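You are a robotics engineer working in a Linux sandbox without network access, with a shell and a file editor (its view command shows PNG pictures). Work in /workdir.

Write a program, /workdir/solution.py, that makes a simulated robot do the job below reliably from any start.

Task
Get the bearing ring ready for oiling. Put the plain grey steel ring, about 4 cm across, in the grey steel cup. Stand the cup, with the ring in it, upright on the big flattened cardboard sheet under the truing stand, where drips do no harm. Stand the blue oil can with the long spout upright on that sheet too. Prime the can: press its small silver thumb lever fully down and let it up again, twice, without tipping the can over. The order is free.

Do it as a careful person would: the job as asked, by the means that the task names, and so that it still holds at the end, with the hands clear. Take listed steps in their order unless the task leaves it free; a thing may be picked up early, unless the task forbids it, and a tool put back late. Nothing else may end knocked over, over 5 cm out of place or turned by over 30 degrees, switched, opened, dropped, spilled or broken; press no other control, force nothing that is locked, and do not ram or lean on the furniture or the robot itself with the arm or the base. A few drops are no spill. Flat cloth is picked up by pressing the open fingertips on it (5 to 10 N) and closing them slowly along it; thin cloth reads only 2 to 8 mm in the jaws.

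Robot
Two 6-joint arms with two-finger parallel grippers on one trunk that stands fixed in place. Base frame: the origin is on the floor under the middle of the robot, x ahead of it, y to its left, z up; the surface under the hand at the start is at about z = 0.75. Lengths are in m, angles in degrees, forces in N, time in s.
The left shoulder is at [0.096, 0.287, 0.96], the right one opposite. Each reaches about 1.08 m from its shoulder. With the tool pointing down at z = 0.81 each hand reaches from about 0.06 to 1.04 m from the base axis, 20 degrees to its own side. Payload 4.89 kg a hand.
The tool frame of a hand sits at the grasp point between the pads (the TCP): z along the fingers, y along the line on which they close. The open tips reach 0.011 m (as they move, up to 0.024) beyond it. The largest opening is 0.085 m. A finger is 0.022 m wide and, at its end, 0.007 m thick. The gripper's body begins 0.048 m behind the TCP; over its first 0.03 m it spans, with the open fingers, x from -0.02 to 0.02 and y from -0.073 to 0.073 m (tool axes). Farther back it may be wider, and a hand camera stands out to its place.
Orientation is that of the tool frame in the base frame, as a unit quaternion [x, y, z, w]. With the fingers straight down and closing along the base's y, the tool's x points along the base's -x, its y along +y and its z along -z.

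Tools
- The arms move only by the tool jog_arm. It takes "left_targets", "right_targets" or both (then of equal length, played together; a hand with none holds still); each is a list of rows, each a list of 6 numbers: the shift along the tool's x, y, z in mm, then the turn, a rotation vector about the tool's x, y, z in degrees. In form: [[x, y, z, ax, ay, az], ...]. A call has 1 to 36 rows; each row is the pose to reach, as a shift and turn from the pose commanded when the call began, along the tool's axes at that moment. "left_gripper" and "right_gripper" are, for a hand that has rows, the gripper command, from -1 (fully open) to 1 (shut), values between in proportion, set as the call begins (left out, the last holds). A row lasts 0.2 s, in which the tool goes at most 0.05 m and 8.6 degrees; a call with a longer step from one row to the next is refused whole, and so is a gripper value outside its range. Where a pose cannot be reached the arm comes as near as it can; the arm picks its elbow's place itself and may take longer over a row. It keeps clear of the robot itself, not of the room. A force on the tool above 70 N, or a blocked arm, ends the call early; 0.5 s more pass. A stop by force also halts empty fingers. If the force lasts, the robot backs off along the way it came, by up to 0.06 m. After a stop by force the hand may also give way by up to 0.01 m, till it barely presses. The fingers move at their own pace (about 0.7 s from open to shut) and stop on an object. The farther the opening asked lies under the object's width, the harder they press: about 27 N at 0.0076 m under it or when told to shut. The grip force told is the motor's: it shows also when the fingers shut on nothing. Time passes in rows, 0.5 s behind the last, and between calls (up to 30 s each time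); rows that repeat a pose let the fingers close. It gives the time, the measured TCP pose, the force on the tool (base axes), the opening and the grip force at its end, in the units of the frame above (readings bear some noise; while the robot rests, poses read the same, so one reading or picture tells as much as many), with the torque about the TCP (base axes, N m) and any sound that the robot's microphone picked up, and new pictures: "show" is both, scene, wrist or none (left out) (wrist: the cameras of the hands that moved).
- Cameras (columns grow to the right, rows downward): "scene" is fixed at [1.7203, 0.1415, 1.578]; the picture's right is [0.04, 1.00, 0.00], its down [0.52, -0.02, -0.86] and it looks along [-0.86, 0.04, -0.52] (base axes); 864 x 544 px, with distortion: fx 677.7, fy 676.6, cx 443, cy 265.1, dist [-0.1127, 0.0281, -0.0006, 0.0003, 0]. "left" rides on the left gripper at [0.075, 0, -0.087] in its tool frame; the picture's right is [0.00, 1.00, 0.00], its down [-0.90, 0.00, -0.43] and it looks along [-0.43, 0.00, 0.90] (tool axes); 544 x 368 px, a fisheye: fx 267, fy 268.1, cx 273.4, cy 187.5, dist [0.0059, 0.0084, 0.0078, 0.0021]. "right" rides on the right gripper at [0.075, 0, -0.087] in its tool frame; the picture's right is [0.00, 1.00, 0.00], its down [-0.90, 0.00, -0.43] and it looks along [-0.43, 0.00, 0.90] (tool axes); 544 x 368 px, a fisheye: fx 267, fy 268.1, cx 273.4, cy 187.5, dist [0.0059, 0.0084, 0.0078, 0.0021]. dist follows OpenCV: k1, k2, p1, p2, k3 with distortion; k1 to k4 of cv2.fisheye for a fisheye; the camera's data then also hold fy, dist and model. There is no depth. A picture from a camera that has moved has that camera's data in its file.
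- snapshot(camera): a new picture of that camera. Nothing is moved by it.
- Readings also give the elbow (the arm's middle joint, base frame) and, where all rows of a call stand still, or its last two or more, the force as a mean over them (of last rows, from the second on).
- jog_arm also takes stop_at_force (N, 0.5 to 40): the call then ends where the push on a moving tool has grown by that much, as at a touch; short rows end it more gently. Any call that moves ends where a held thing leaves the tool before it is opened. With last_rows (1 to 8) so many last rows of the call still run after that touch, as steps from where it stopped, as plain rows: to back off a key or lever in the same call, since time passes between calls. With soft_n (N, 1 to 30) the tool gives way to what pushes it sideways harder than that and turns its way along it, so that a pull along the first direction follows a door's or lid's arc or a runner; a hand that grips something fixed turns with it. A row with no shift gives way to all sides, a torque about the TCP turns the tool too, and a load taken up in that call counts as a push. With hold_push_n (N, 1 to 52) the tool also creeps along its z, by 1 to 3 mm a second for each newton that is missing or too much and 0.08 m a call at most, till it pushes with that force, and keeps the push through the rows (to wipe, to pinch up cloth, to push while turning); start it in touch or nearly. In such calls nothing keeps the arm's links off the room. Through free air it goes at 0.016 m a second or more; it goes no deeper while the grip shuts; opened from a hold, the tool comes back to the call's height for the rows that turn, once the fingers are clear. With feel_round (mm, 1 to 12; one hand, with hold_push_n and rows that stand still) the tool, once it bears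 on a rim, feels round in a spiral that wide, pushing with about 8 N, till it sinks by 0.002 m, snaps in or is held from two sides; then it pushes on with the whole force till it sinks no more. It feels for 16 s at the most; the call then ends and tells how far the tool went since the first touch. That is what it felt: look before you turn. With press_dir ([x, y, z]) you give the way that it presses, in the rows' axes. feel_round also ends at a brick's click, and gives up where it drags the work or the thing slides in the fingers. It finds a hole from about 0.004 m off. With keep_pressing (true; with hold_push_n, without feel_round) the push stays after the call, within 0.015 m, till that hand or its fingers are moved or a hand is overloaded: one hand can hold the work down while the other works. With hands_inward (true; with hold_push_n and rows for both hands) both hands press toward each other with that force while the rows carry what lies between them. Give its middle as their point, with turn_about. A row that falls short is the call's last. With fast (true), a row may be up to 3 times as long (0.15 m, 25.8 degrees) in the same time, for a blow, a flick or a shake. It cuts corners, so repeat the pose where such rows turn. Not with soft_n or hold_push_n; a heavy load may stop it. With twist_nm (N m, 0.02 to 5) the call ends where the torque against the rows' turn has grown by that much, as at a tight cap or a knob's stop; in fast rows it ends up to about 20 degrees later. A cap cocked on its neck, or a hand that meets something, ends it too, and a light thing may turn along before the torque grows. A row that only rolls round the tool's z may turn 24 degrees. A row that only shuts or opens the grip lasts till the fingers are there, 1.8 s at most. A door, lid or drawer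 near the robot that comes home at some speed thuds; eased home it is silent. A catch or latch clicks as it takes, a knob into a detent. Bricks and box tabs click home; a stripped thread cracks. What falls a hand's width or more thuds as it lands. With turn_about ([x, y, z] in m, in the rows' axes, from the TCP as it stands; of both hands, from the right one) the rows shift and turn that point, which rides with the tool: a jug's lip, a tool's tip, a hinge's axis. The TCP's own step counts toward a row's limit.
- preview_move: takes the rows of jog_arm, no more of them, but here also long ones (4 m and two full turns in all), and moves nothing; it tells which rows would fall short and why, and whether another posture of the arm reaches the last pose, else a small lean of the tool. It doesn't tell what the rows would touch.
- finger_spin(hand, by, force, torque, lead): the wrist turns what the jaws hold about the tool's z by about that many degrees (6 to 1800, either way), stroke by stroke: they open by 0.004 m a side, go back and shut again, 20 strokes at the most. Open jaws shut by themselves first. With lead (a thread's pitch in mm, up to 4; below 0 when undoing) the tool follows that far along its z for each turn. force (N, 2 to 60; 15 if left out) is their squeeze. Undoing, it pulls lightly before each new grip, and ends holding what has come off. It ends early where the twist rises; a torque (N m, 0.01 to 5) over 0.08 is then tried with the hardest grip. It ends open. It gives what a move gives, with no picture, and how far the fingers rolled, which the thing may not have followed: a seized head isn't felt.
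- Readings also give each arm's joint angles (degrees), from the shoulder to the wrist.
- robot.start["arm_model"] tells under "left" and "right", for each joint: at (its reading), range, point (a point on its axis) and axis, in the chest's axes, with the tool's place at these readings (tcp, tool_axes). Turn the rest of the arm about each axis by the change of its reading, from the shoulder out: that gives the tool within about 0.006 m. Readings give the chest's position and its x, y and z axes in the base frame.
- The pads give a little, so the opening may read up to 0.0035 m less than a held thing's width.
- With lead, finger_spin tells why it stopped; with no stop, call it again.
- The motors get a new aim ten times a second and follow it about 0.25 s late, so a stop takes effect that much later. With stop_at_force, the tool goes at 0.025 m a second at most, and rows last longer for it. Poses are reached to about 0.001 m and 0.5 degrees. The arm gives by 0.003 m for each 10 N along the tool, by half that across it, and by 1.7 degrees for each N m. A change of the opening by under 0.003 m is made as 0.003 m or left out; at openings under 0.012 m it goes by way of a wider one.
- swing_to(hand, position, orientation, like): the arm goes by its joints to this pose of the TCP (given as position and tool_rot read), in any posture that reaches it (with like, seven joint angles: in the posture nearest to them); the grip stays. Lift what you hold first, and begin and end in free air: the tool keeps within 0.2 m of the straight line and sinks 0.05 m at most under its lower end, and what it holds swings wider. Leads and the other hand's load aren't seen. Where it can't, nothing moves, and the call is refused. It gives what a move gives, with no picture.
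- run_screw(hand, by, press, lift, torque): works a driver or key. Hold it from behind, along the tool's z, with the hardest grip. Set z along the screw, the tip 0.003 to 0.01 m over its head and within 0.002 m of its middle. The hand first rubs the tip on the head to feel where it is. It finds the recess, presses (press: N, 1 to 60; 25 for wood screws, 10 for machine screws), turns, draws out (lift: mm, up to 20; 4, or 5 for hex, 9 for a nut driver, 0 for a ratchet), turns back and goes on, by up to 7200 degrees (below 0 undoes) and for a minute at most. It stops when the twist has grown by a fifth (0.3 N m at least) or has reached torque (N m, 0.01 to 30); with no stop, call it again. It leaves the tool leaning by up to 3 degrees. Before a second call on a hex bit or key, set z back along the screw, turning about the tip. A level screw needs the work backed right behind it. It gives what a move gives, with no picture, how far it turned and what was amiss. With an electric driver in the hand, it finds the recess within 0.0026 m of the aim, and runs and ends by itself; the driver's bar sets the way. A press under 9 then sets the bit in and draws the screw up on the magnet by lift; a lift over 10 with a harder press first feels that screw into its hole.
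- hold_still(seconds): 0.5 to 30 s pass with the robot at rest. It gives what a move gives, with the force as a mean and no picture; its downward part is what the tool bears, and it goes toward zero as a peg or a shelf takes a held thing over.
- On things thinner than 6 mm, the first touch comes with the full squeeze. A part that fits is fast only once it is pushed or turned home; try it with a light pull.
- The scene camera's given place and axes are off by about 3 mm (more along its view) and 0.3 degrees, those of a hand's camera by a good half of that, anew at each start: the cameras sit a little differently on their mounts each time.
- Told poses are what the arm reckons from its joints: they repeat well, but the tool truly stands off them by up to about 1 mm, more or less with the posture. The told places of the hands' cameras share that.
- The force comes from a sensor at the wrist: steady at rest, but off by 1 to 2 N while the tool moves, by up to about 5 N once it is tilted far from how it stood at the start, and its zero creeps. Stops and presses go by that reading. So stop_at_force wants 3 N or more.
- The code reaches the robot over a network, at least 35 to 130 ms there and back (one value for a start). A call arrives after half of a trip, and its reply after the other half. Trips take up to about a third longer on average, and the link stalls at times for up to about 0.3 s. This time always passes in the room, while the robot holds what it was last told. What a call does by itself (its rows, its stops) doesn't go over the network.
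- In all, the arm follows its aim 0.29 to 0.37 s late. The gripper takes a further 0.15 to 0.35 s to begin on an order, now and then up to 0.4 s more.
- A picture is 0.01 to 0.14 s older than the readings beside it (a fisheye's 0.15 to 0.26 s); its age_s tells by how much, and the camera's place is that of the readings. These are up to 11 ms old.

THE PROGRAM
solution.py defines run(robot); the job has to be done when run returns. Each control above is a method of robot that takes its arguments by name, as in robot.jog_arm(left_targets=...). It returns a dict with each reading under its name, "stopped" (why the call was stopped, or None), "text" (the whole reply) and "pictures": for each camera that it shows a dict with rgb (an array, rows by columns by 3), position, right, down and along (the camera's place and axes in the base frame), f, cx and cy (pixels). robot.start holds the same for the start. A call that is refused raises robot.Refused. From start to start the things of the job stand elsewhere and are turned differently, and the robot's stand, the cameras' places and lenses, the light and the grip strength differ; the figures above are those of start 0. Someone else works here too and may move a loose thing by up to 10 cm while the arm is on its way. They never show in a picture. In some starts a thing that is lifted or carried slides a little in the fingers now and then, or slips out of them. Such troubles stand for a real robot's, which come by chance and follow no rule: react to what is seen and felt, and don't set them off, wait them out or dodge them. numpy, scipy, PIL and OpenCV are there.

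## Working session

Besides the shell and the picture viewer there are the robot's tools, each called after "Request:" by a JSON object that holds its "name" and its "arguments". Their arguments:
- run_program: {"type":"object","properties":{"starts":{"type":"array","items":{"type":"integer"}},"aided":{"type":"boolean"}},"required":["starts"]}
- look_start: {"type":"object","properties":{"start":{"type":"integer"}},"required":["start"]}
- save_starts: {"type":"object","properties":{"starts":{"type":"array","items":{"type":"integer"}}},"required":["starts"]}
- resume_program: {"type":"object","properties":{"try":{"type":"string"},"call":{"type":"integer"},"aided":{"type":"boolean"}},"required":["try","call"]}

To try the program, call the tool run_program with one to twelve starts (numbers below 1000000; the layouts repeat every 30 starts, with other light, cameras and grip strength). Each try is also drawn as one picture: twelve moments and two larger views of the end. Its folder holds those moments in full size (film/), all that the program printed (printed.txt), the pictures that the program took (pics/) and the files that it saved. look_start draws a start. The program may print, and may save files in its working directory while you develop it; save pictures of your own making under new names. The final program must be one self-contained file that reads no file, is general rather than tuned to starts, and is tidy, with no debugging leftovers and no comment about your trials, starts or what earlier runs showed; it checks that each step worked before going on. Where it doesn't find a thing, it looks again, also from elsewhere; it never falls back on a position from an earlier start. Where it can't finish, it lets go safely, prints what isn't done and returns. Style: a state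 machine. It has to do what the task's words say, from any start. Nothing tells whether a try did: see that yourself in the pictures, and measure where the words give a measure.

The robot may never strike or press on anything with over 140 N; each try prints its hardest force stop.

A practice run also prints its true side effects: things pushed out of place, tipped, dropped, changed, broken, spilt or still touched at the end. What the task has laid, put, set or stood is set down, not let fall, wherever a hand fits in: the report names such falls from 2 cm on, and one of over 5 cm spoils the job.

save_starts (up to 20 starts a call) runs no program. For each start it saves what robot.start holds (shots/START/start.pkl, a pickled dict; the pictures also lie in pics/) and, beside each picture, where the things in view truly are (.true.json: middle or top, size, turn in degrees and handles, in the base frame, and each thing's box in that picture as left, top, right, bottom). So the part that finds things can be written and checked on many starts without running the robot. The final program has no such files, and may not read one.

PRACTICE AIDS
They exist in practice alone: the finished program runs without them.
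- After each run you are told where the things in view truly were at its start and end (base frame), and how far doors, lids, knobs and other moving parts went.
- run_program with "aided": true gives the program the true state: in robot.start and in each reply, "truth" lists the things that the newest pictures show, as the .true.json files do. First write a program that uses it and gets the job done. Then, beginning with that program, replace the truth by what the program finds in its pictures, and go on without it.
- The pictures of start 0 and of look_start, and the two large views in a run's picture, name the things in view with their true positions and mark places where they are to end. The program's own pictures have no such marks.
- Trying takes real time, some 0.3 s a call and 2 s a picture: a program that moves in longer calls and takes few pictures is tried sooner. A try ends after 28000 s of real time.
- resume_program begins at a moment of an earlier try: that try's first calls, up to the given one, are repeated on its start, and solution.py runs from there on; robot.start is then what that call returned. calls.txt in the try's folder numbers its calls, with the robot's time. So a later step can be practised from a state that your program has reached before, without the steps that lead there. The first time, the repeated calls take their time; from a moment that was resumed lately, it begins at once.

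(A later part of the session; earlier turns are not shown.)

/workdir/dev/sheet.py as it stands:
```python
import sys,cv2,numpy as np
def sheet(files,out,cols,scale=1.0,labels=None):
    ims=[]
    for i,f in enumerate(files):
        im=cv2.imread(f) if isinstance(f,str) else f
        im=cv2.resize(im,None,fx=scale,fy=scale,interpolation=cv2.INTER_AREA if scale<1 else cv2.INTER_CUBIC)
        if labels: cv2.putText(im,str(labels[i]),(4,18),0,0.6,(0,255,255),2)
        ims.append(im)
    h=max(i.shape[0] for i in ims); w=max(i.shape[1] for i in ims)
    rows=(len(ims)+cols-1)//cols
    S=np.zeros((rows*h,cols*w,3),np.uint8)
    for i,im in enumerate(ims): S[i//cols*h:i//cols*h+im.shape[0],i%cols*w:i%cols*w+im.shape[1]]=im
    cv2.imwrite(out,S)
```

View /workdir/view/a.png

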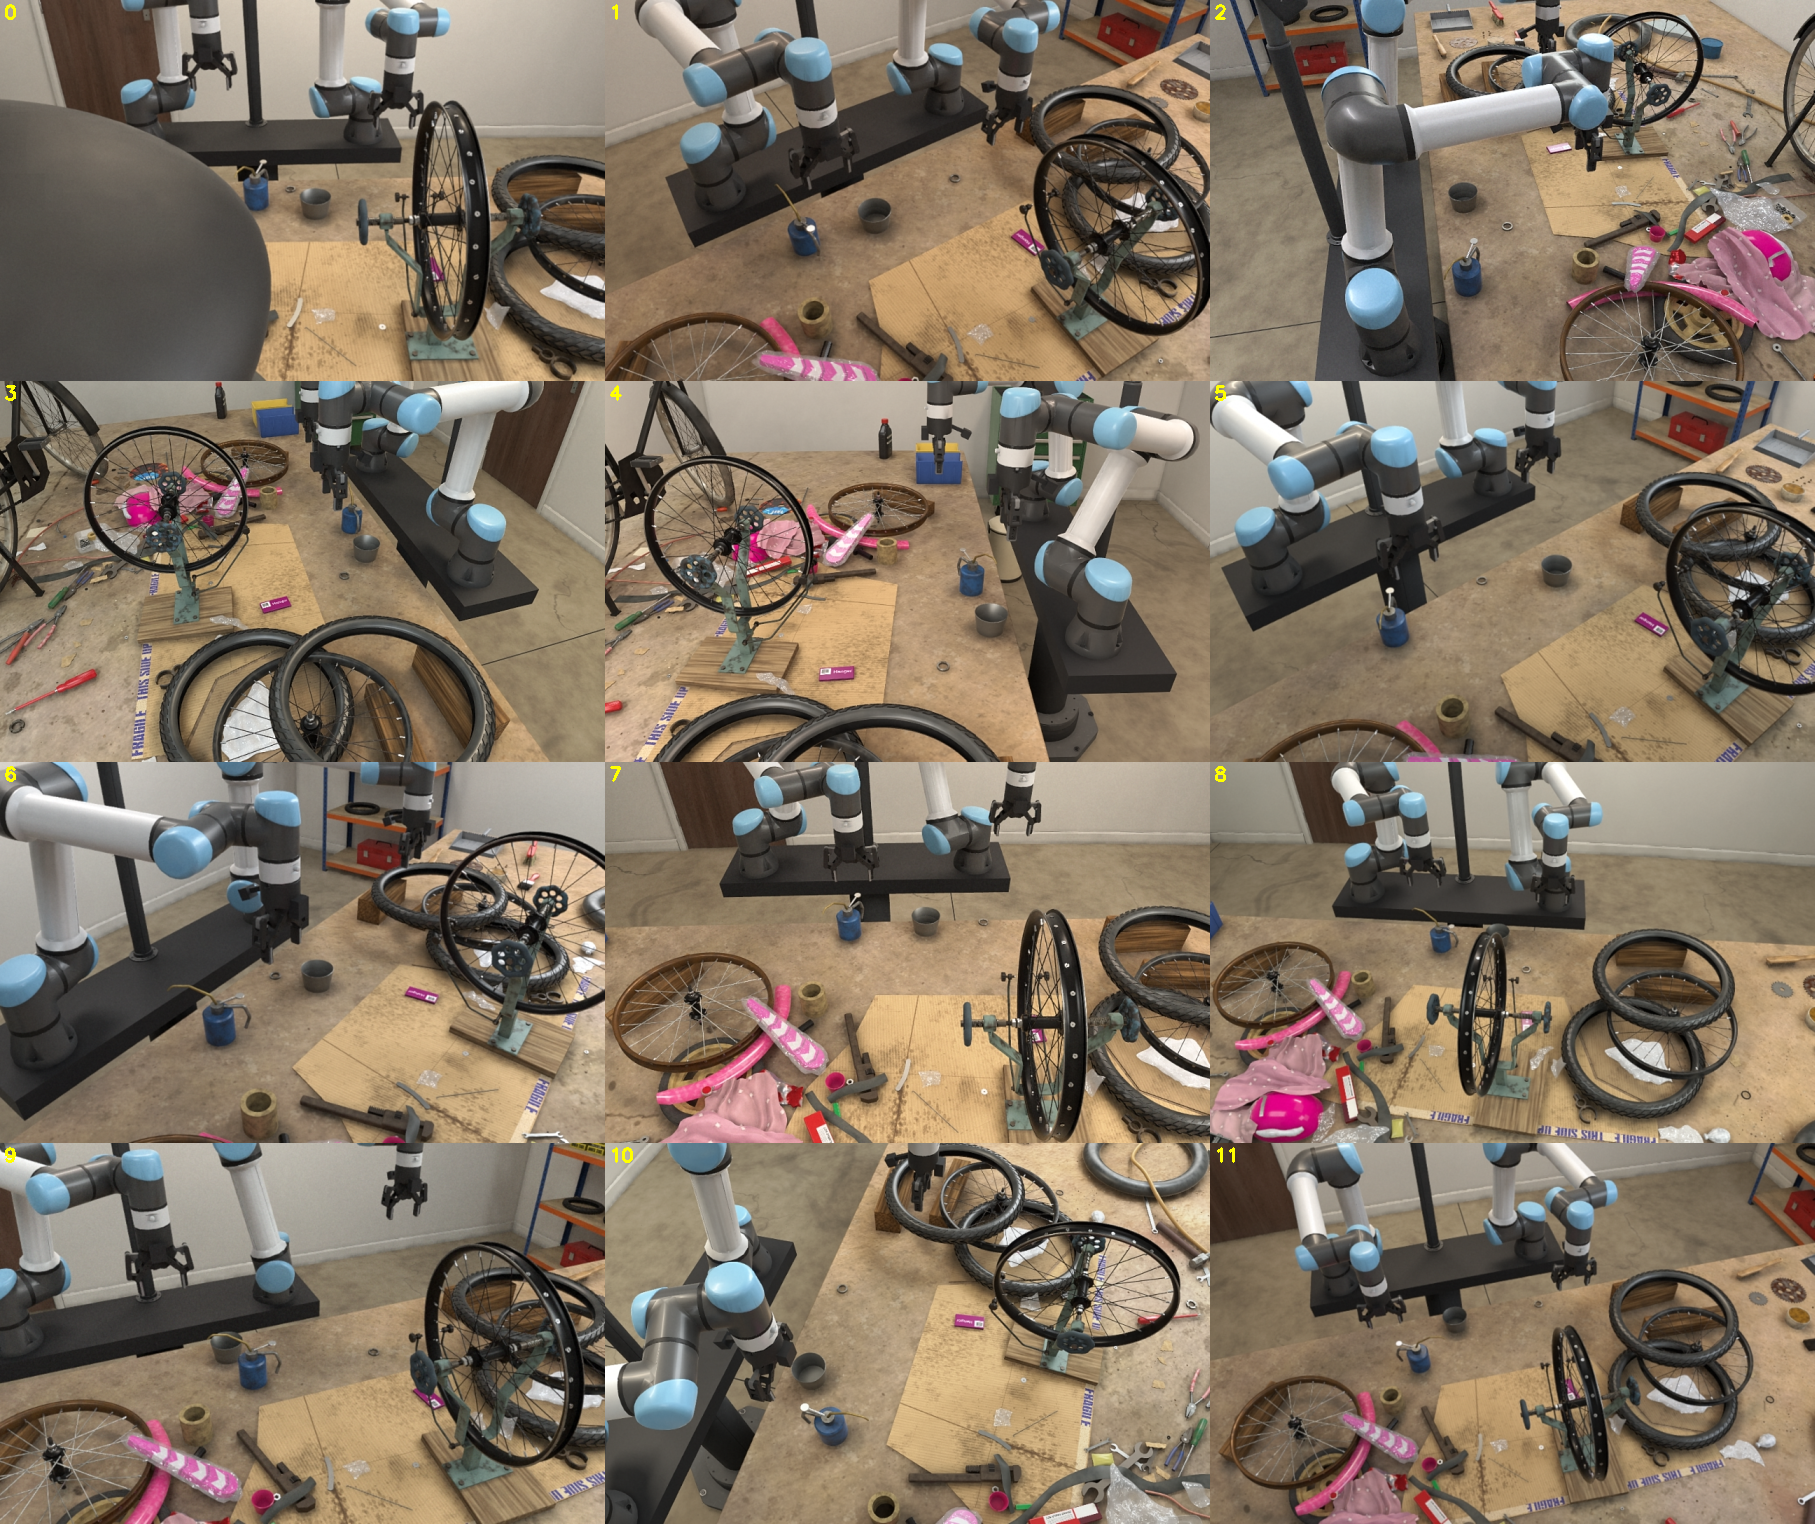

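View /workdir/view/b.png

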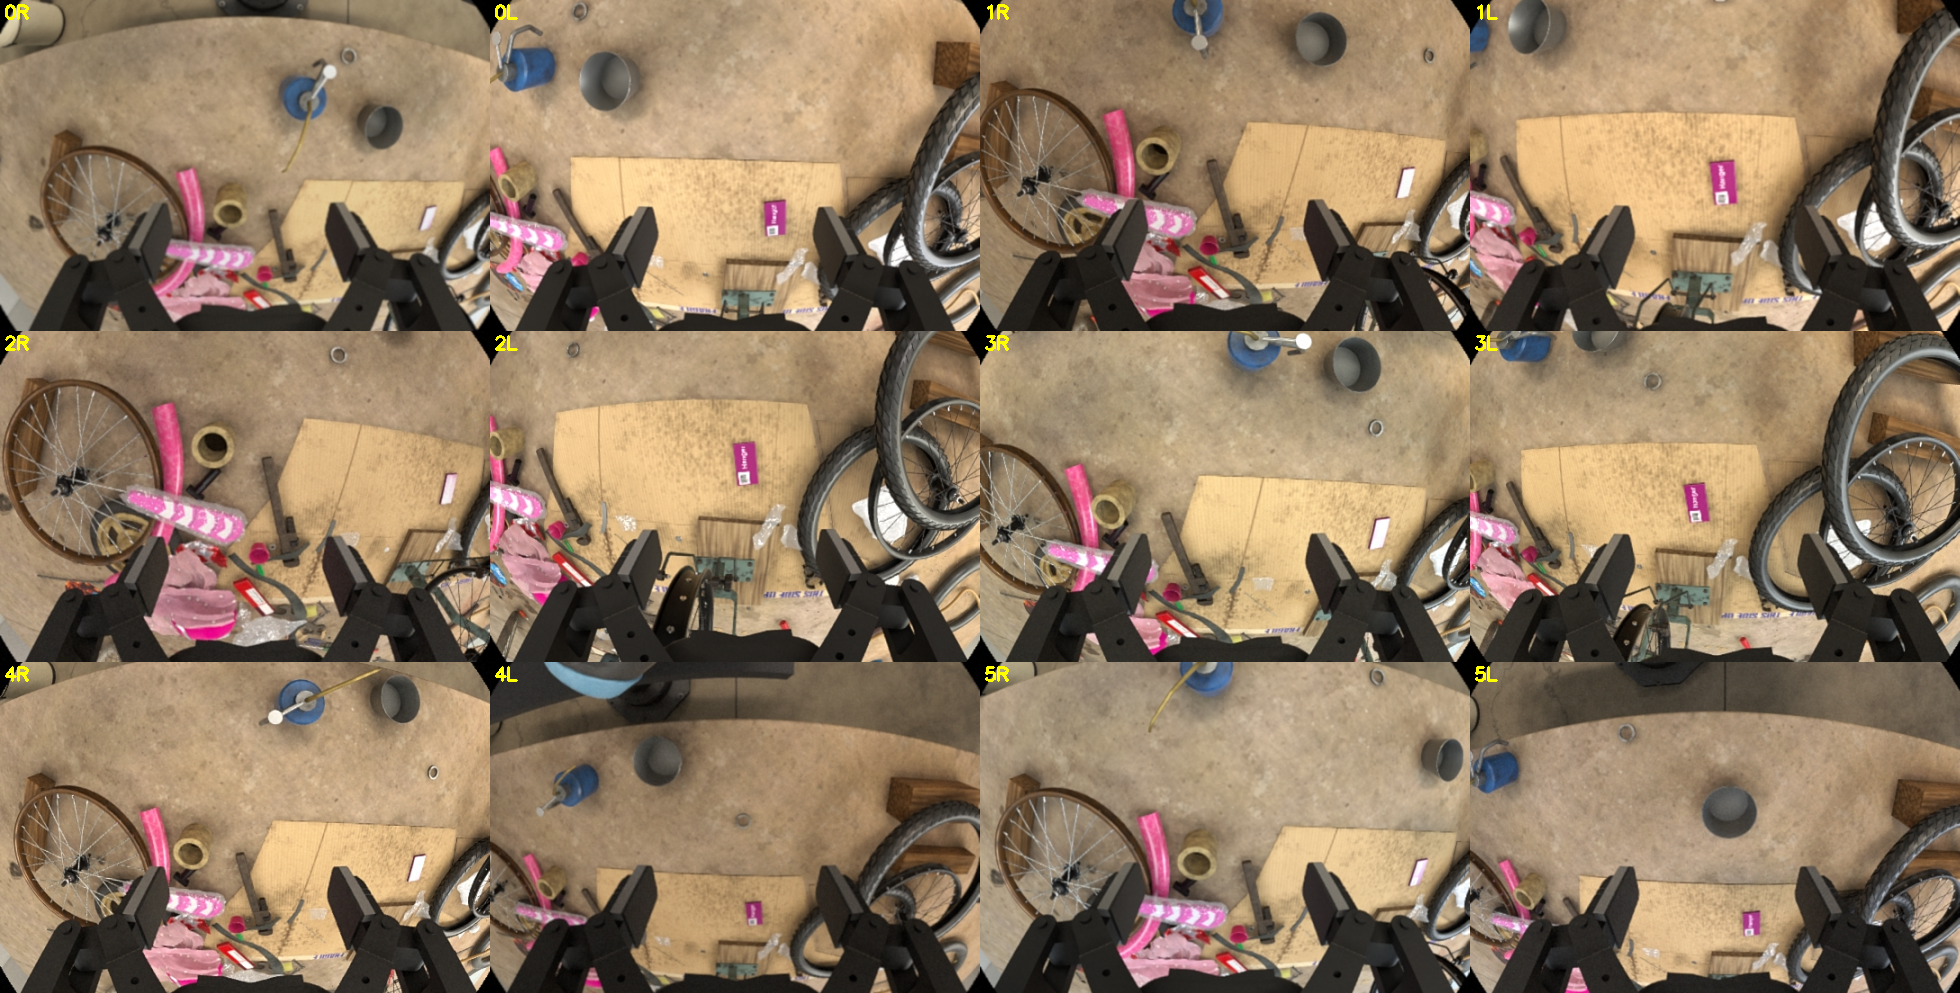

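```bash
cd /workdir; cat > dev/tab.py <<'E'
import json,pickle,numpy as np
for s in range(30):
    T={}
    for c in ['scene','left','right']:
        for t in json.load(open(f'shots/{s}/pics/000_{c}.true.json'))['things']:
            T.setdefault(t['name'],t)
    d=pickle.load(open(f'shots/{s}/start.pkl','rb'))
    def f(n):
        t=T.get(n)
        return '      None     ' if t is None else "%6.3f %6.3f"%tuple(t['centre'][:2])
    print('%2d'%s,'ring',f('bearing ring'),'cup',f('steel soaking cup'),'can',f('oil can'),'%5.0f'%T.get('oil can',{}).get('yaw',999),'sheet',f('flattened carton'),'L',np.round(d['left_position'],2),'R',np.round(d['right_position'],2))
E
python3 dev/tab.py
```

```text
 0 ring  0.369  0.136 cup  0.506  0.212 can  0.469  0.022   -25 sheet  0.934  0.377 L [0.57 0.42 1.07] R [ 0.47 -0.07  1.15]
 1 ring  0.367  0.242 cup  0.388 -0.068 can  0.337 -0.277  -172 sheet  0.834  0.126 L [0.56 0.23 1.06] R [ 0.51 -0.23  1.13]
 2 ring  0.421 -0.023 cup  0.300  0.112 can  0.261 -0.245  -122 sheet  0.834  0.226 L [0.63 0.33 1.14] R [ 0.59 -0.2   1.14]
 3 ring  0.443  0.272 cup  0.332  0.183 can  0.320 -0.010   -93 sheet  0.834  0.226 L [0.54 0.39 1.13] R [ 0.47 -0.03  1.1 ]
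 4 ring  0.469  0.466 cup  0.324  0.301 can  0.352  0.108   121 sheet  0.884  0.376 L [0.33 0.45 1.16] R [0.47 0.01 1.15]
 5 ring  0.431  0.092 cup  0.571  0.280 can  0.478 -0.243   -34 sheet  1.034  0.226 L [0.5  0.26 1.1 ] R [ 0.63 -0.21  1.11]
 6 ring  0.284  0.195 cup  0.413  0.232 can  0.328 -0.113  -137 sheet  0.834  0.226 L [0.56 0.49 1.1 ] R [ 0.55 -0.1   1.09]
 7 ring  0.370  0.425 cup  0.399  0.222 can  0.432 -0.043   -33 sheet  0.984  0.377 L [0.41 0.47 1.12] R [0.56 0.01 1.07]
 8 ring  0.440  0.325 cup  0.290  0.199 can  0.333 -0.039  -107 sheet  0.834  0.226 L [0.44 0.41 1.09] R [ 0.47 -0.01  1.16]
 9 ring  0.448  0.614 cup  0.300  0.191 can  0.443  0.214  -102 sheet  0.834  0.526 L [0.29 0.77 1.13] R [0.47 0.03 1.11]
10 ring  0.374  0.433 cup  0.393  0.105 can  0.523 -0.040    -2 sheet  0.934  0.277 L [0.62 0.51 1.12] R [ 0.47 -0.09  1.14]
11 ring  0.356  0.368 cup  0.381  0.016 can  0.546 -0.134    72 sheet  0.934  0.226 L [0.62 0.4  1.1 ] R [ 0.59 -0.22  1.06]
12 ring  0.246  0.276 cup  0.411  0.192 can  0.377 -0.125    84 sheet  0.834  0.226 L [0.51 0.42 1.09] R [ 0.54 -0.15  1.08]
13 ring  0.443  0.045 cup  0.296  0.129 can  0.370 -0.045    -8 sheet  0.834  0.326 L [0.58 0.36 1.17] R [ 0.56 -0.03  1.07]
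14 ring  0.257  0.114 cup  0.392  0.040 can  0.378 -0.198    75 sheet  0.834  0.227 L [0.52 0.21 1.15] R [ 0.53 -0.19  1.09]
15 ring  0.492  0.328 cup  0.519  0.163 can  0.364 -0.210   109 sheet  0.934  0.276 L [0.49 0.27 1.16] R [ 0.57 -0.17  1.12]
16 ring  0.368  0.338 cup  0.471  0.133 can  0.417 -0.104   107 sheet  0.884  0.326 L [0.61 0.46 1.07] R [ 0.56 -0.08  1.09]
17 ring  0.538  0.186 cup  0.421  0.123 can  0.480 -0.219    83 sheet  0.934  0.126 L [0.49 0.28 1.17] R [ 0.59 -0.25  1.12]
18 ring  0.600  0.344 cup  0.417  0.265 can  0.451 -0.026    39 sheet  0.984  0.326 L [0.51 0.5  1.13] R [ 0.56 -0.02  1.07]
19 ring  0.420  0.370 cup  0.401  0.072 can  0.409 -0.180   117 sheet  0.834  0.227 L [0.6  0.37 1.09] R [ 0.47 -0.08  1.17]
20 ring  0.320  0.300 cup  0.463  0.364 can  0.442  0.087   -98 sheet  0.884  0.376 L [0.47 0.58 1.16] R [0.47 0.01 1.12]
21 ring  0.284  0.006 cup  0.443 -0.170 can  0.376  0.013    90 sheet  0.884  0.176 L [0.54 0.17 1.1 ] R [ 0.52 -0.2   1.12]
22 ring  0.293  0.265 cup  0.441  0.284 can  0.287 -0.229   -93 sheet  0.834  0.227 L [0.59 0.41 1.1 ] R [ 0.47 -0.09  1.17]
23 ring  0.438  0.029 cup  0.331 -0.085 can  0.388 -0.244    -4 sheet  0.884  0.176 L [0.58 0.15 1.09] R [ 0.63 -0.39  1.09]
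24 ring  0.423  0.167 cup  0.242  0.178 can  0.306  0.000    13 sheet  0.834  0.326 L [0.53 0.57 1.1 ] R [ 0.47 -0.03  1.15]
25 ring  0.504  0.521 cup  0.461  0.142 can  0.330 -0.163  -168 sheet  0.884  0.327 L [0.57 0.43 1.1 ] R [ 0.47 -0.07  1.16]
26 ring  0.457  0.233 cup  0.440  0.124 can  0.543 -0.181   129 sheet  0.934  0.227 L [0.64 0.34 1.1 ] R [ 0.54 -0.14  1.15]
27 ring  0.314  0.001 cup  0.295 -0.180 can  0.400 -0.265   -90 sheet  0.834  0.126 L [0.54 0.14 1.12] R [ 0.52 -0.38  1.09]
28 ring  0.383  0.216 cup  0.415  0.044 can  0.389 -0.272   -84 sheet  0.884  0.076 L [0.51 0.22 1.13] R [ 0.65 -0.3   1.08]
29 ring  0.508 -0.021 cup  0.586  0.097 can  0.486 -0.260   -64 sheet  1.034  0.226 L [0.63 0.27 1.08] R [ 0.52 -0.22  1.14]
```

```bash
cd /workdir; cat > dev/base.py <<'E'
import math, pickle
import numpy as np, cv2
from scipy.spatial.transform import Rotation as Rot

def tool_axes(yaw, pitch=0.0, roll=0.0):
    """yaw: heading that the camera looks to; pitch: fingers swung toward that heading."""
    base = np.diag([-1.0, 1.0, -1.0])
    return (Rot.from_euler('z', yaw, degrees=True) * Rot.from_euler('y', -pitch, degrees=True)).as_matrix() @ base @ Rot.from_euler('z', roll, degrees=True).as_matrix()

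class Rig:
    def __init__(self, robot):
        self.robot = robot; self.last = robot.start; self.n = 0; self.log = []
    def pose(self, h):
        return np.array(self.last[h+'_position']), Rot.from_quat(self.last[h+'_tool_rot']).as_matrix()
    def rows(self, h, p, R, step=0.04, turn=8.0):
        p0, R0 = self.pose(h)
        d = R0.T @ (np.array(p) - p0); rv = Rot.from_matrix(R0.T @ R).as_rotvec(degrees=True)
        n = max(1, math.ceil(np.linalg.norm(d)/step), math.ceil(np.linalg.norm(rv)/turn))
        return [[*(d*1000*k/n), *(rv*k/n)] for k in range(1, n+1)]
    def move(self, h, p, R=None, grip=None, step=0.04, turn=8.0, hold=1, **kw):
        if R is None: R = self.pose(h)[1]
        for _ in range(4):
            rows = self.rows(h, p, R, step, turn)
            more = len(rows) > 36-hold
            rows = rows[:36-hold]; rows += [rows[-1]]*hold
            a = {h+'_targets': [[float(v) for v in r] for r in rows]}
            if grip is not None: a[h+'_gripper'] = grip
            self.last = self.robot.jog_arm(**a, **kw)
            if not more or self.last['stopped']: break
        e = self.pose(h)[0]-p
        if self.last['stopped'] or np.linalg.norm(e) > 0.003: print('move', h, np.round(p,3), 'err', np.round(e,4), self.last['stopped'])
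        return self.last
    def grip(self, h, g, n=5, **kw):
        self.last = self.robot.jog_arm(**{h+'_targets': [[0]*6]*n, h+'_gripper': g}, **kw)
        return self.last
    def snap(self, cam, name=None):
        r = self.robot.snapshot(camera=cam)
        pic = r['pictures'][cam]
        self.log.append(dict(name=name, cam=cam, pic=pic, truth=r.get('truth'), read={k:v for k,v in self.last.items() if k not in('pictures','truth','arm_model')}))
        self.snapr = r
        return pic
    def save(self, f='log.pkl'):
        pickle.dump(self.log, open(f,'wb'))

def cam_to_tcp(cam_p, R):
    return np.array(cam_p) - R @ np.array([0.075, 0, -0.087])
def thing(truth, name):
    if isinstance(truth, dict): truth = truth['things']
    for t in truth:
        if t['name'] == name: return t
E
cat > dev/e1.py <<'E'
def run(robot):
    g = Rig(robot)
    print(type(robot.start['truth']), [m for m in dir(robot) if not m.startswith('_')])
    can = thing(robot.start['truth'], 'oil can'); print(can)
    c = np.array([*can['centre'][:2], 0.85])
    h = 'right'
    # views round the can
    for yaw, pitch, dist in [(0,-25,0.22),(65,0,0.2),(65,20,0.2),(65,40,0.2),(65,55,0.2),(65,55,0.15),(110,45,0.2),(20,45,0.2)]:
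        R = tool_axes(yaw, pitch)
        along = R @ np.array([-0.43,0,0.903])
        cp = c - along*dist
        if pitch<=0: cp = c - along*(dist+0.04)
        if pitch>30: cp = cp + np.array([0,0,0.02]) - np.array([*along[:2],0])*0.03
        p = cam_to_tcp(cp, R)
        print(yaw,pitch,p)
        g.move(h, p, R, hold=2)
        g.snap(h)
        print(g.last['right_joint angles'])
    print(g.last['text']); print(g.snapr['text']); print(g.snapr.keys())
    g.snap('scene')
    g.save()
E
cat dev/base.py dev/e1.py > solution.py
```

```text
(no output)
```

Request:
{"name": "run_program", "arguments": {"starts": [0], "aided": true}}

```text
start 0: the program ran to its end; ended at 19 s after 17 calls; force stops 0; side effects: none; picture: runs/004_start0/film.png
truly, at the start (base frame, m): bearing ring middle [0.369, 0.136, 0.753], turned -54.0 degrees; steel soaking cup middle [0.506, 0.212, 0.78], turned 117.0 degrees; flattened carton middle [0.934, 0.377, 0.752], turned -90.0 degrees; oil can middle [0.469, 0.022, 0.837], turned -25.0 degrees; oil can thumb lever middle [0.414, 0.047, 0.873], turned to -0.0 degrees (shut 0.0, open 22.0); right feeler screw middle [0.853, 0.375, 1.021], turned to -0.0 degrees (shut 2160.0, open -1440.0); left feeler screw middle [0.858, 0.469, 1.026], turned to 0.0 degrees (shut 2160.0, open -1440.0); spoke nipple middle [0.876, 0.413, 1.185], turned to -270.0 degrees (shut 720.0, open -900.0); spoke nipple middle [0.9, 0.413, 1.221], turned to -60.0 degrees (shut 720.0, open -900.0); gauge arm middle [0.928, 0.431, 0.917], turned to 0.5 degrees (shut 0.0, open 32.0); purple hanger packet middle [0.797, 0.501, 0.758], turned -174.0 degrees; spoke nipple middle [0.931, 0.406, 1.251], turned to -360.0 degrees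 (shut 720.0, open -900.0); thick cardboard core middle [0.699, -0.11, 0.787], turned -90.0 degrees; spoke nipple middle [0.603, -0.302, 0.807], turned to 0.0 degrees (shut 720.0, open -900.0)
truly, at the end (base frame, m): bearing ring middle [0.369, 0.136, 0.753], turned -54.0 degrees; steel soaking cup middle [0.506, 0.212, 0.78], turned 117.0 degrees; flattened carton middle [0.934, 0.377, 0.752], turned -90.0 degrees; oil can middle [0.469, 0.022, 0.837], turned -25.0 degrees; oil can thumb lever middle [0.414, 0.047, 0.873], turned to -0.0 degrees (shut 0.0, open 22.0); right feeler screw middle [0.853, 0.375, 1.021], turned to -0.0 degrees (shut 2160.0, open -1440.0); left feeler screw middle [0.858, 0.469, 1.026], turned to 0.0 degrees (shut 2160.0, open -1440.0); spoke nipple middle [0.876, 0.413, 1.185], turned to -270.0 degrees (shut 720.0, open -900.0); spoke nipple middle [0.9, 0.413, 1.221], turned to -60.0 degrees (shut 720.0, open -900.0); thick cardboard core middle [0.699, -0.11, 0.787], turned -90.0 degrees; spoke nipple middle [0.634, -0.271, 0.809], turned to 0.0 degrees (shut 720.0, open -900.0); spoke nipple middle [0.603, -0.302, 0.807], turned to 0.0 degrees (shut 720.0, open -900.0); gauge arm middle [0.928, 0.431, 0.917], turned to 0.5 degrees (shut 0.0, open 32.0); purple hanger packet middle [0.797, 0.501, 0.758], turned -174.0 degrees; spoke nipple middle [0.579, -0.338, 0.812], turned to 0.0 degrees (shut 720.0, open -900.0); spoke nipple middle [0.931, 0.406, 1.251], turned to -360.0 degrees (shut 720.0, open -900.0)
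truly, parts that move: oil can thumb lever turns from 0 (shut) to 22 (open) degrees: -0 at the start, -0 to -0 on the way, -0 at the end; right feeler screw turns from 2160 (shut) to -1440 (open) degrees: -0 at the start, -0 to -0 on the way, -0 at the end; left feeler screw turns from 2160 (shut) to -1440 (open) degrees: 0 at the start, 0 to 0 on the way, 0 at the end; spoke nipple turns from 720 (shut) to -900 (open) degrees: -270 at the start, -270 to -270 on the way, -270 at the end; spoke nipple turns from 720 (shut) to -900 (open) degrees: -60 at the start, -60 to -60 on the way, -60 at the end; gauge arm turns from 0 (shut) to 32 (open) degrees: 0.5 at the start, 0.5 to 0.5 on the way, 0.5 at the end; spoke nipple turns from 720 (shut) to -900 (open) degrees: -360 at the start, -360 to -360 on the way, -360 at the end; spoke nipple turns from 720 (shut) to -900 (open) degrees: 0 at the start, 0 to 0 on the way, 0 at the end
<class 'list'> ['Refused', 'start']
{'name': 'oil can', 'centre': [0.469, 0.022, 0.837], 'size': [0.197, 0.078, 0.174], 'yaw': -25.0, 'tilt': 0, 'foot_top_z': [0.75, 0.924]}
0 -25 [0.4981024  0.022      0.99948652]
[28.2, 29.2, 0.0, 71.7, 78.7, 78.6, 25.8]
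65 0 [ 0.45708217 -0.00355788  0.97972   ]
[33.1, 13.5, 0.0, 99.0, 112.2, 90.2, -32.0]
65 20 [ 0.45110224 -0.01638187  0.93419301]
[26.6, 8.7, 0.0, 120.3, 145.1, 77.5, -36.4]
65 40 [ 0.42847661 -0.06490268  0.9346311 ]
[14.1, 2.6, 0.0, 139.9, 170.2, 60.2, -43.4]
65 55 [ 0.42142504 -0.08002482  0.91467608]
[5.2, 14.3, 0.0, 150.2, 200.4, 44.8, -44.5]
65 55 [ 0.44226714 -0.0353288   0.90639087]
[12.7, 21.2, 0.0, 142.9, 205.3, 49.6, -36.6]
110 45 [ 0.50396833 -0.07407471  0.92840702]
[5.7, 15.9, 0.0, 113.0, 115.1, 46.7, -109.8]
20 45 [ 0.37292529 -0.01296833  0.92840702]
[45.6, 12.1, 0.0, 138.5, 192.5, 107.4, 18.9]
t: 18.4
left_position: [0.5665, 0.4183, 1.0694]
left_tool_rot: [0.0, 1.0, 0.0, 0.0]
left_wrist_force: [0.2, -0.1, -0.1]
left_mean force: [0.28, 0.05, 0.0]
left_ft_torque: [0.0, 0.04, -0.01]
left_width: 0.0853
left_grasp_force: 0.1
left_joint angles: [-15.2, 0.4, 0.0, 100.4, 100.8, 90.0, -15.1]
left_elbow: [0.065, 0.414, 1.3852]
right_position: [0.373, -0.0131, 0.9285]
right_tool_rot: [-0.16, 0.911, 0.069, 0.374]
right_wrist_force: [1.4, -2.9, 0.4]
right_mean force: [1.13, -3.0, -0.18]
right_ft_torque: [0.3, 0.18, 0.32]
right_width: 0.0853
right_grasp_force: 0.0
right_joint angles: [45.6, 12.1, 0.0, 138.5, 192.5, 107.4, 18.9]
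right_elbow: [0.118, -0.3511, 1.375]
right joints allow a turn about the tool's z of: [150.0, -190.0]
chest position: [0.0001, 0.0001, 0.9601]
chest axes: [[1.0, 0.0, 0.0], [0.0, 1.0, 0.0], [0.0, 0.0, 1.0]]
taken
dict_keys(['stopped', 'text', 'taken', 'truth', 'pictures'])
```

```bash
cd /workdir; ls runs/004_start0 runs/004_start0/*/ | head -70; cat runs/004_start0/calls.txt | cut -c1-200; cd dev; python3 -c "
from sheet import *
import glob
f=sorted(glob.glob('../runs/004_start0/pics/*_right.png'));print(f)
sheet(f[-8:],'../view/a.png',3,1.2,list(range(8)))
"
```

```text
runs/004_start0:
calls.txt
film
film.png
log.pkl
pics
printed.txt
solution.py

runs/004_start0/film/:
00_0s.png
01_0s.png
02_5s.png
03_5s.png
04_11s.png
05_11s.png
06_18s.png
07_18s.png
08_19s.png
09_19s.png
10_19s.png
11_19s.png

runs/004_start0/pics/:
000_left.json
000_left.png
000_right.json
000_right.png
000_scene.json
000_scene.png
002_right.json
002_right.png
005_right.json
005_right.png
007_right.json
007_right.png
009_right.json
009_right.png
012_right.json
012_right.png
014_right.json
014_right.png
016_right.json
016_right.png
019_right.json
019_right.png
020_scene.json
020_scene.png
1 2.2 s jog_arm
2 2.2 s snapshot
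3 5.2 s jog_arm
4 5.3 s snapshot
5 7.1 s jog_arm
6 7.2 s snapshot
7 8.9 s jog_arm
8 9.0 s snapshot
9 10.6 s jog_arm
10 10.7 s snapshot
11 12.2 s jog_arm
12 12.3 s snapshot
13 14.7 s jog_arm
14 14.8 s snapshot
15 18.4 s jog_arm
16 18.4 s snapshot
17 18.5 s snapshot
['../runs/004_start0/pics/000_right.png', '../runs/004_start0/pics/002_right.png', '../runs/004_start0/pics/005_right.png', '../runs/004_start0/pics/007_right.png', '../runs/004_start0/pics/009_right.png', '../runs/004_start0/pics/012_right.png', '../runs/004_start0/pics/014_right.png', '../runs/004_start0/pics/016_right.png', '../runs/004_start0/pics/019_right.png']
```

View /workdir/view/a.png

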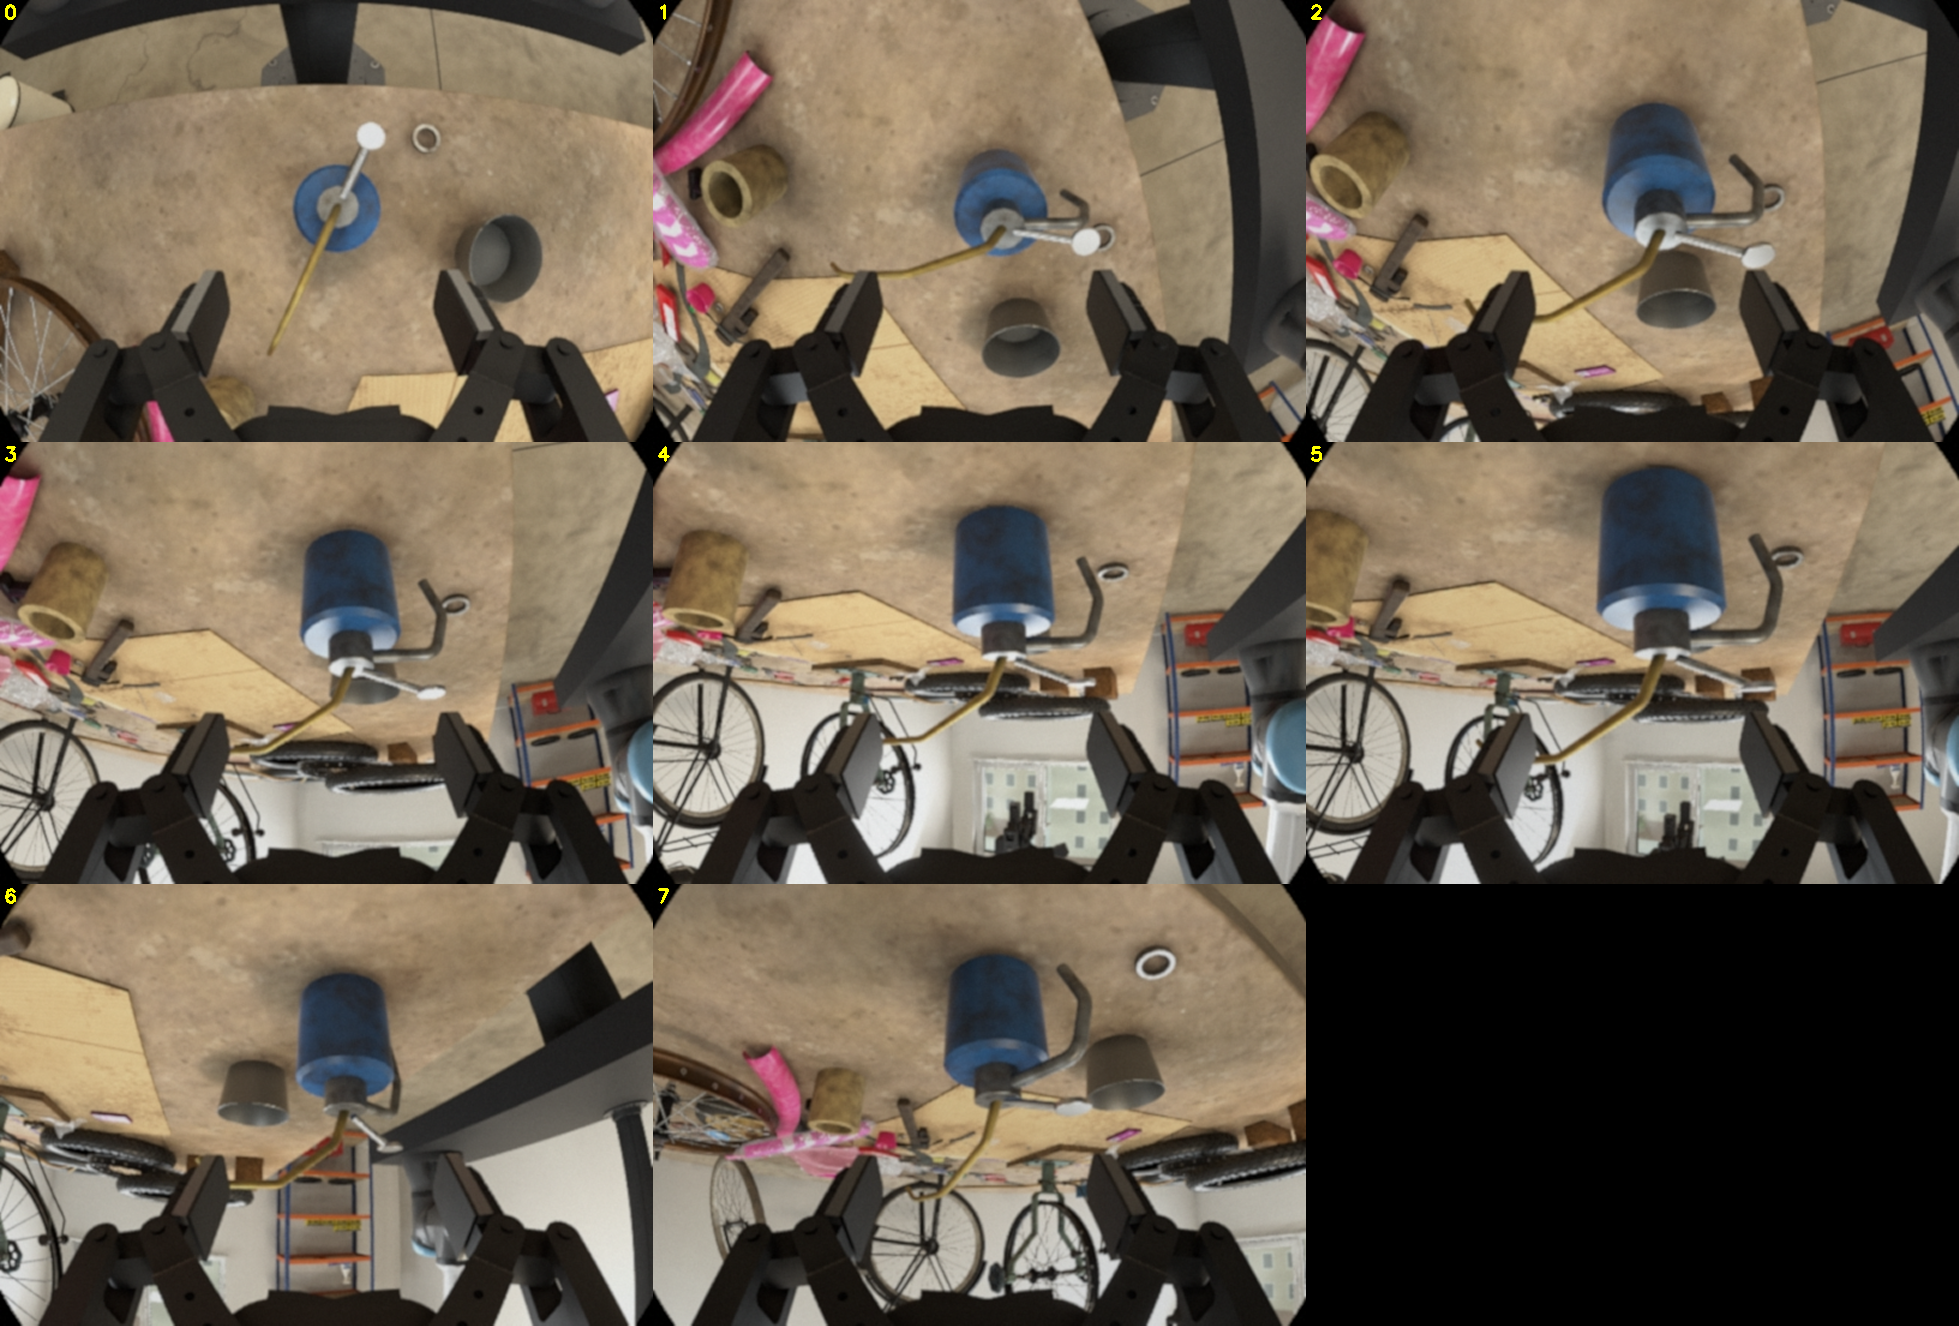

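```bash
cd /workdir; cat > dev/cam.py <<'E'
import numpy as np, cv2, pickle
def project(pic, P):
    P = np.asarray(P, float)
    d = P - np.asarray(pic['position'])
    x, y, z = d @ np.asarray(pic['right']), d @ np.asarray(pic['down']), d @ np.asarray(pic['along'])
    k = pic['dist']
    if pic['model'] == 'fisheye':
        r = np.hypot(x, y) + 1e-12; t = np.arctan2(r, z); t2 = t*t
        s = t*(1 + t2*(k[0] + t2*(k[1] + t2*(k[2] + t2*k[3]))))/r
        u, v = x*s, y*s
    else:
        z = np.maximum(z, 1e-6); x, y = x/z, y/z; r2 = np.minimum(x*x + y*y, 1.5)
        s = 1 + r2*(k[0] + r2*(k[1] + r2*k[4]))
        u = x*s + 2*k[2]*x*y + k[3]*(r2 + 2*x*x); v = y*s + k[2]*(r2 + 2*y*y) + 2*k[3]*x*y
    return np.stack([pic['cx'] + pic['f']*u, pic['cy'] + pic['fy']*v], -1)
def rectify(pic, o, a, b, ar, br, res):
    A, B = np.meshgrid(np.arange(ar[0], ar[1], res*np.sign(ar[1]-ar[0])), np.arange(br[0], br[1], res*np.sign(br[1]-br[0])))
    uv = project(pic, np.asarray(o) + A[..., None]*np.asarray(a) + B[..., None]*np.asarray(b)).astype(np.float32)
    return cv2.remap(np.ascontiguousarray(pic['rgb'][..., ::-1]), uv[..., 0], uv[..., 1], cv2.INTER_CUBIC)
def grid(im, ar, br, res, step=0.01):
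    im = im.copy(); ov = im.copy()
    for v in np.arange(np.ceil(min(ar)/step)*step, max(ar), step):
        x = int(round(abs(v-ar[0])/res)); cv2.line(ov, (x, 0), (x, im.shape[0]), (0, 255, 0), 1)
        if round(v/step) % 2 == 0: cv2.putText(im, '%d' % round(v*1000), (x-10, 12), 0, 0.4, (255, 255, 255), 1)
    for v in np.arange(np.ceil(min(br)/step)*step, max(br), step):
        y = int(round(abs(v-br[0])/res)); cv2.line(ov, (0, y), (im.shape[1], y), (0, 255, 0), 1)
        if round(v/step) % 2 == 0: cv2.putText(im, '%d' % round(v*1000), (0, y+4), 0, 0.4, (255, 255, 255), 1)
    return cv2.addWeighted(im, 0.8, ov, 0.2, 0)
E
cd dev; python3 -c "
from cam import *; from sheet import *
L=pickle.load(open('../runs/004_start0/log.pkl','rb'))
a=np.radians(-25); e=np.array([np.cos(a),np.sin(a),0]); o=[0.469,0.022,0.75]
ar,br=(-0.1,0.14),(0.19,-0.02)
ims=[grid(rectify(L[i]['pic'],o,e,[0,0,1],ar,br,0.0003),ar,br,0.0003) for i in (4,5,6)]
br2=(0.105,-0.105)
ims.append(grid(rectify(L[0]['pic'],[0.469,0.022,0.879],e,np.cross([0,0,1],e),ar,br2,0.0003),ar,br2,0.0003))
sheet(ims,'../view/a.png',2)
"
```

```text
(no output)
```

View /workdir/view/a.png

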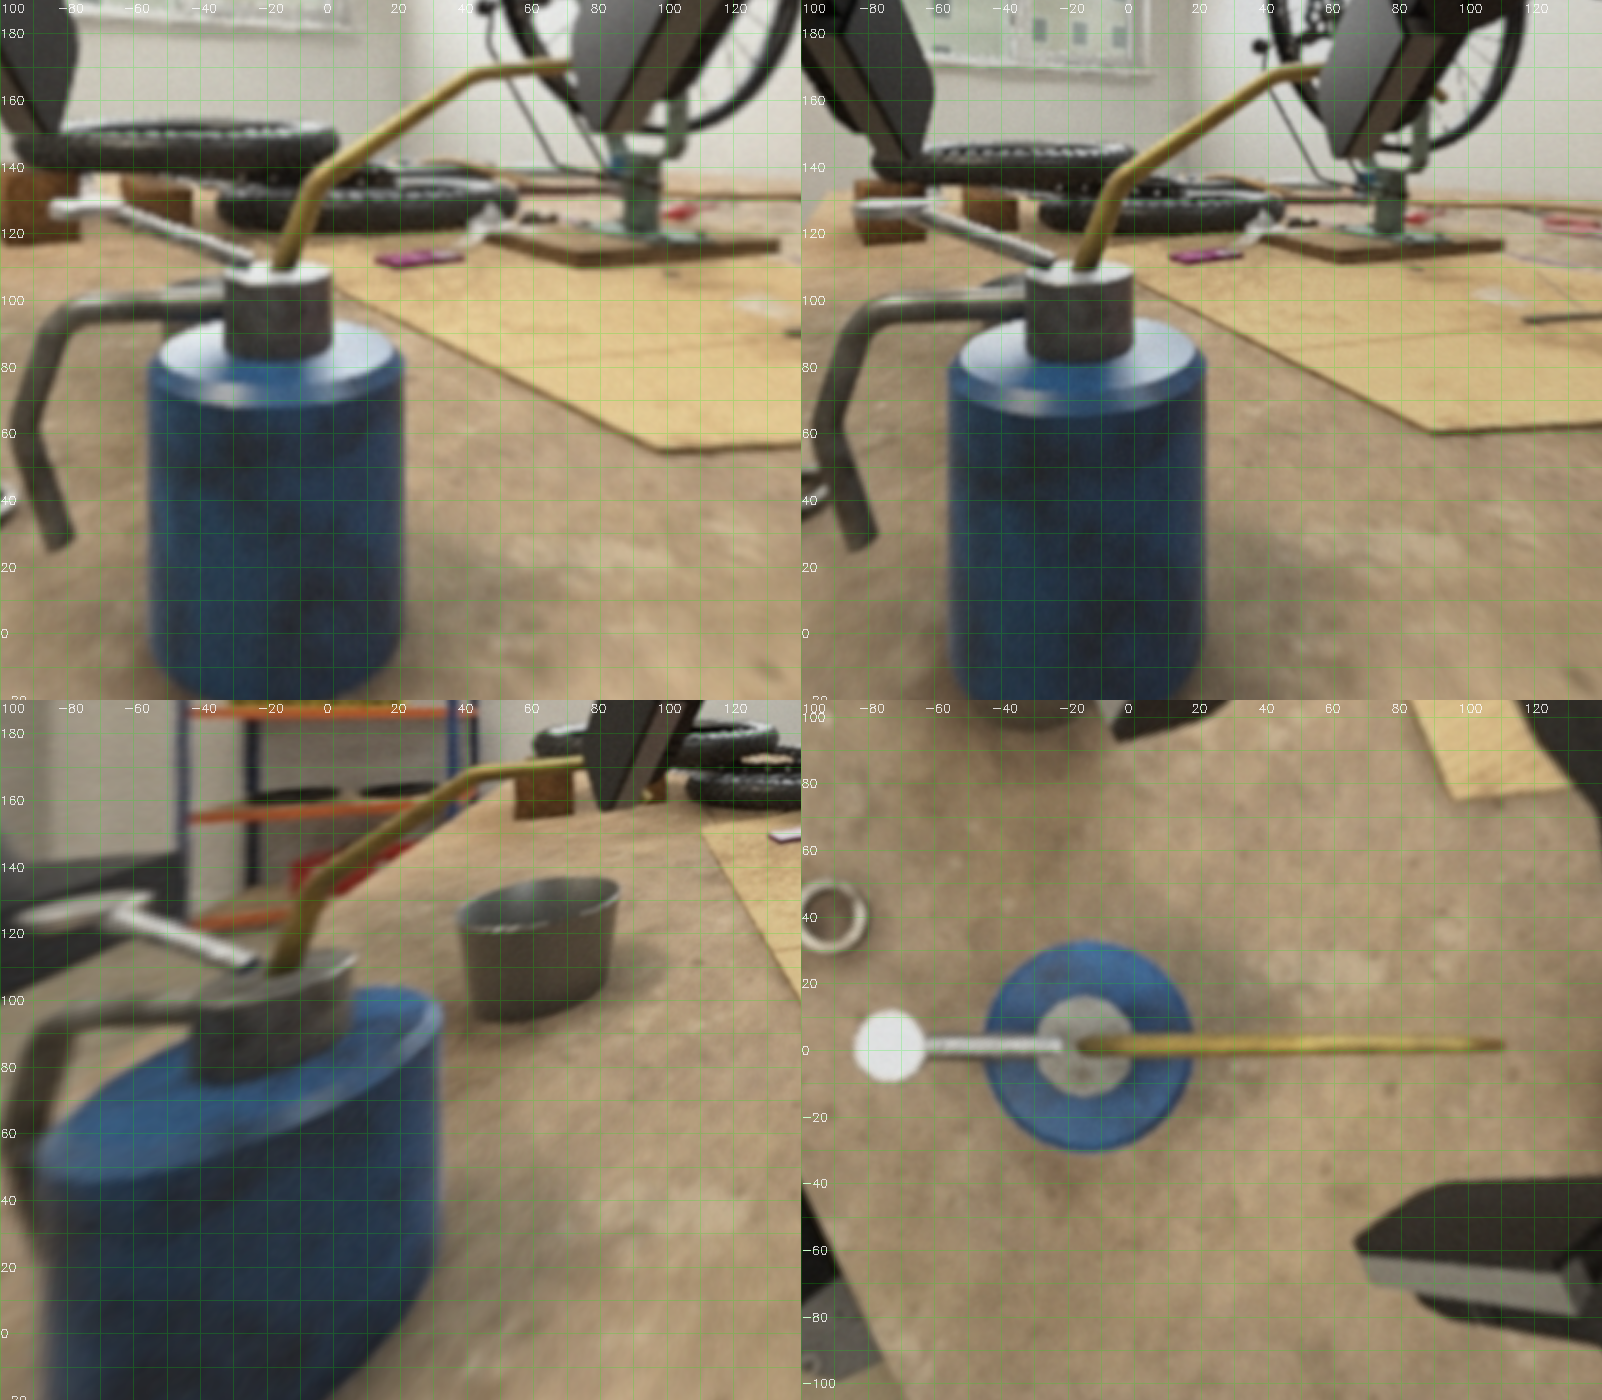

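```bash
cd /workdir; cat > dev/e2.py <<'E'
def run(robot):
    g = Rig(robot)
    can = thing(robot.start['truth'], 'oil can'); lev = thing(robot.start['truth'], 'oil can thumb lever')
    yaw = can['yaw']; e = np.array([math.cos(math.radians(yaw)), math.sin(math.radians(yaw)), 0]); up = np.array([0,0,1.0])
    pad = np.array(lev['handles'][0]); h = 'right'
    # left camera as observer
    R = tool_axes(-90, 25)
    g.move('left', [0.42, 0.33, 0.95], R)
    R = tool_axes(yaw)
    g.move(h, [0.5,-0.2,0.9], R, grip=1)
    g.move(h, [0.5,-0.2,0.79], R)
    g.move(h, [0.5,-0.2,0.76], R, stop_at_force=4, step=0.002); print('table', g.last['right_position'], g.last['right_wrist_force'], g.last['right_width'], g.last['stopped'])
    g.move(h, [0.5,-0.2,1.0], R)
    g.move(h, pad+[0,0,0.12], R)
    g.move(h, pad+[0,0,0.034], R, hold=3)
    g.snap(h); g.snap('left')
    f0 = np.array(g.last['right_mean force'])
    for d in [-2,2,5,8,11,14,17,19,21,23,25,27,20,10,0,-10]:
        a = math.radians(20.8) - min(max(d,0),21)/53.5
        u = -(53.5*math.cos(a)-50)/1000
        g.move(h, pad+u*e+[0,0,0.024-d/1000], R, hold=3, step=0.005)
        g.snap('left'); T = g.snapr['truth']
        c = thing(T,'oil can'); l = thing(T,'oil can thumb lever')
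        F = np.array(g.last['right_mean force'])-f0
        print(d, g.last['right_position'], 'Fu %.1f Fz %.1f'%(F@e, F[2]), c['centre'], c['tilt'], l['now'], l['handles'])
        if d in (14,25): g.snap(h)
    print(g.last['text'])
    g.save()
E
cat dev/base.py dev/e2.py > solution.py
```

```text
(no output)
```

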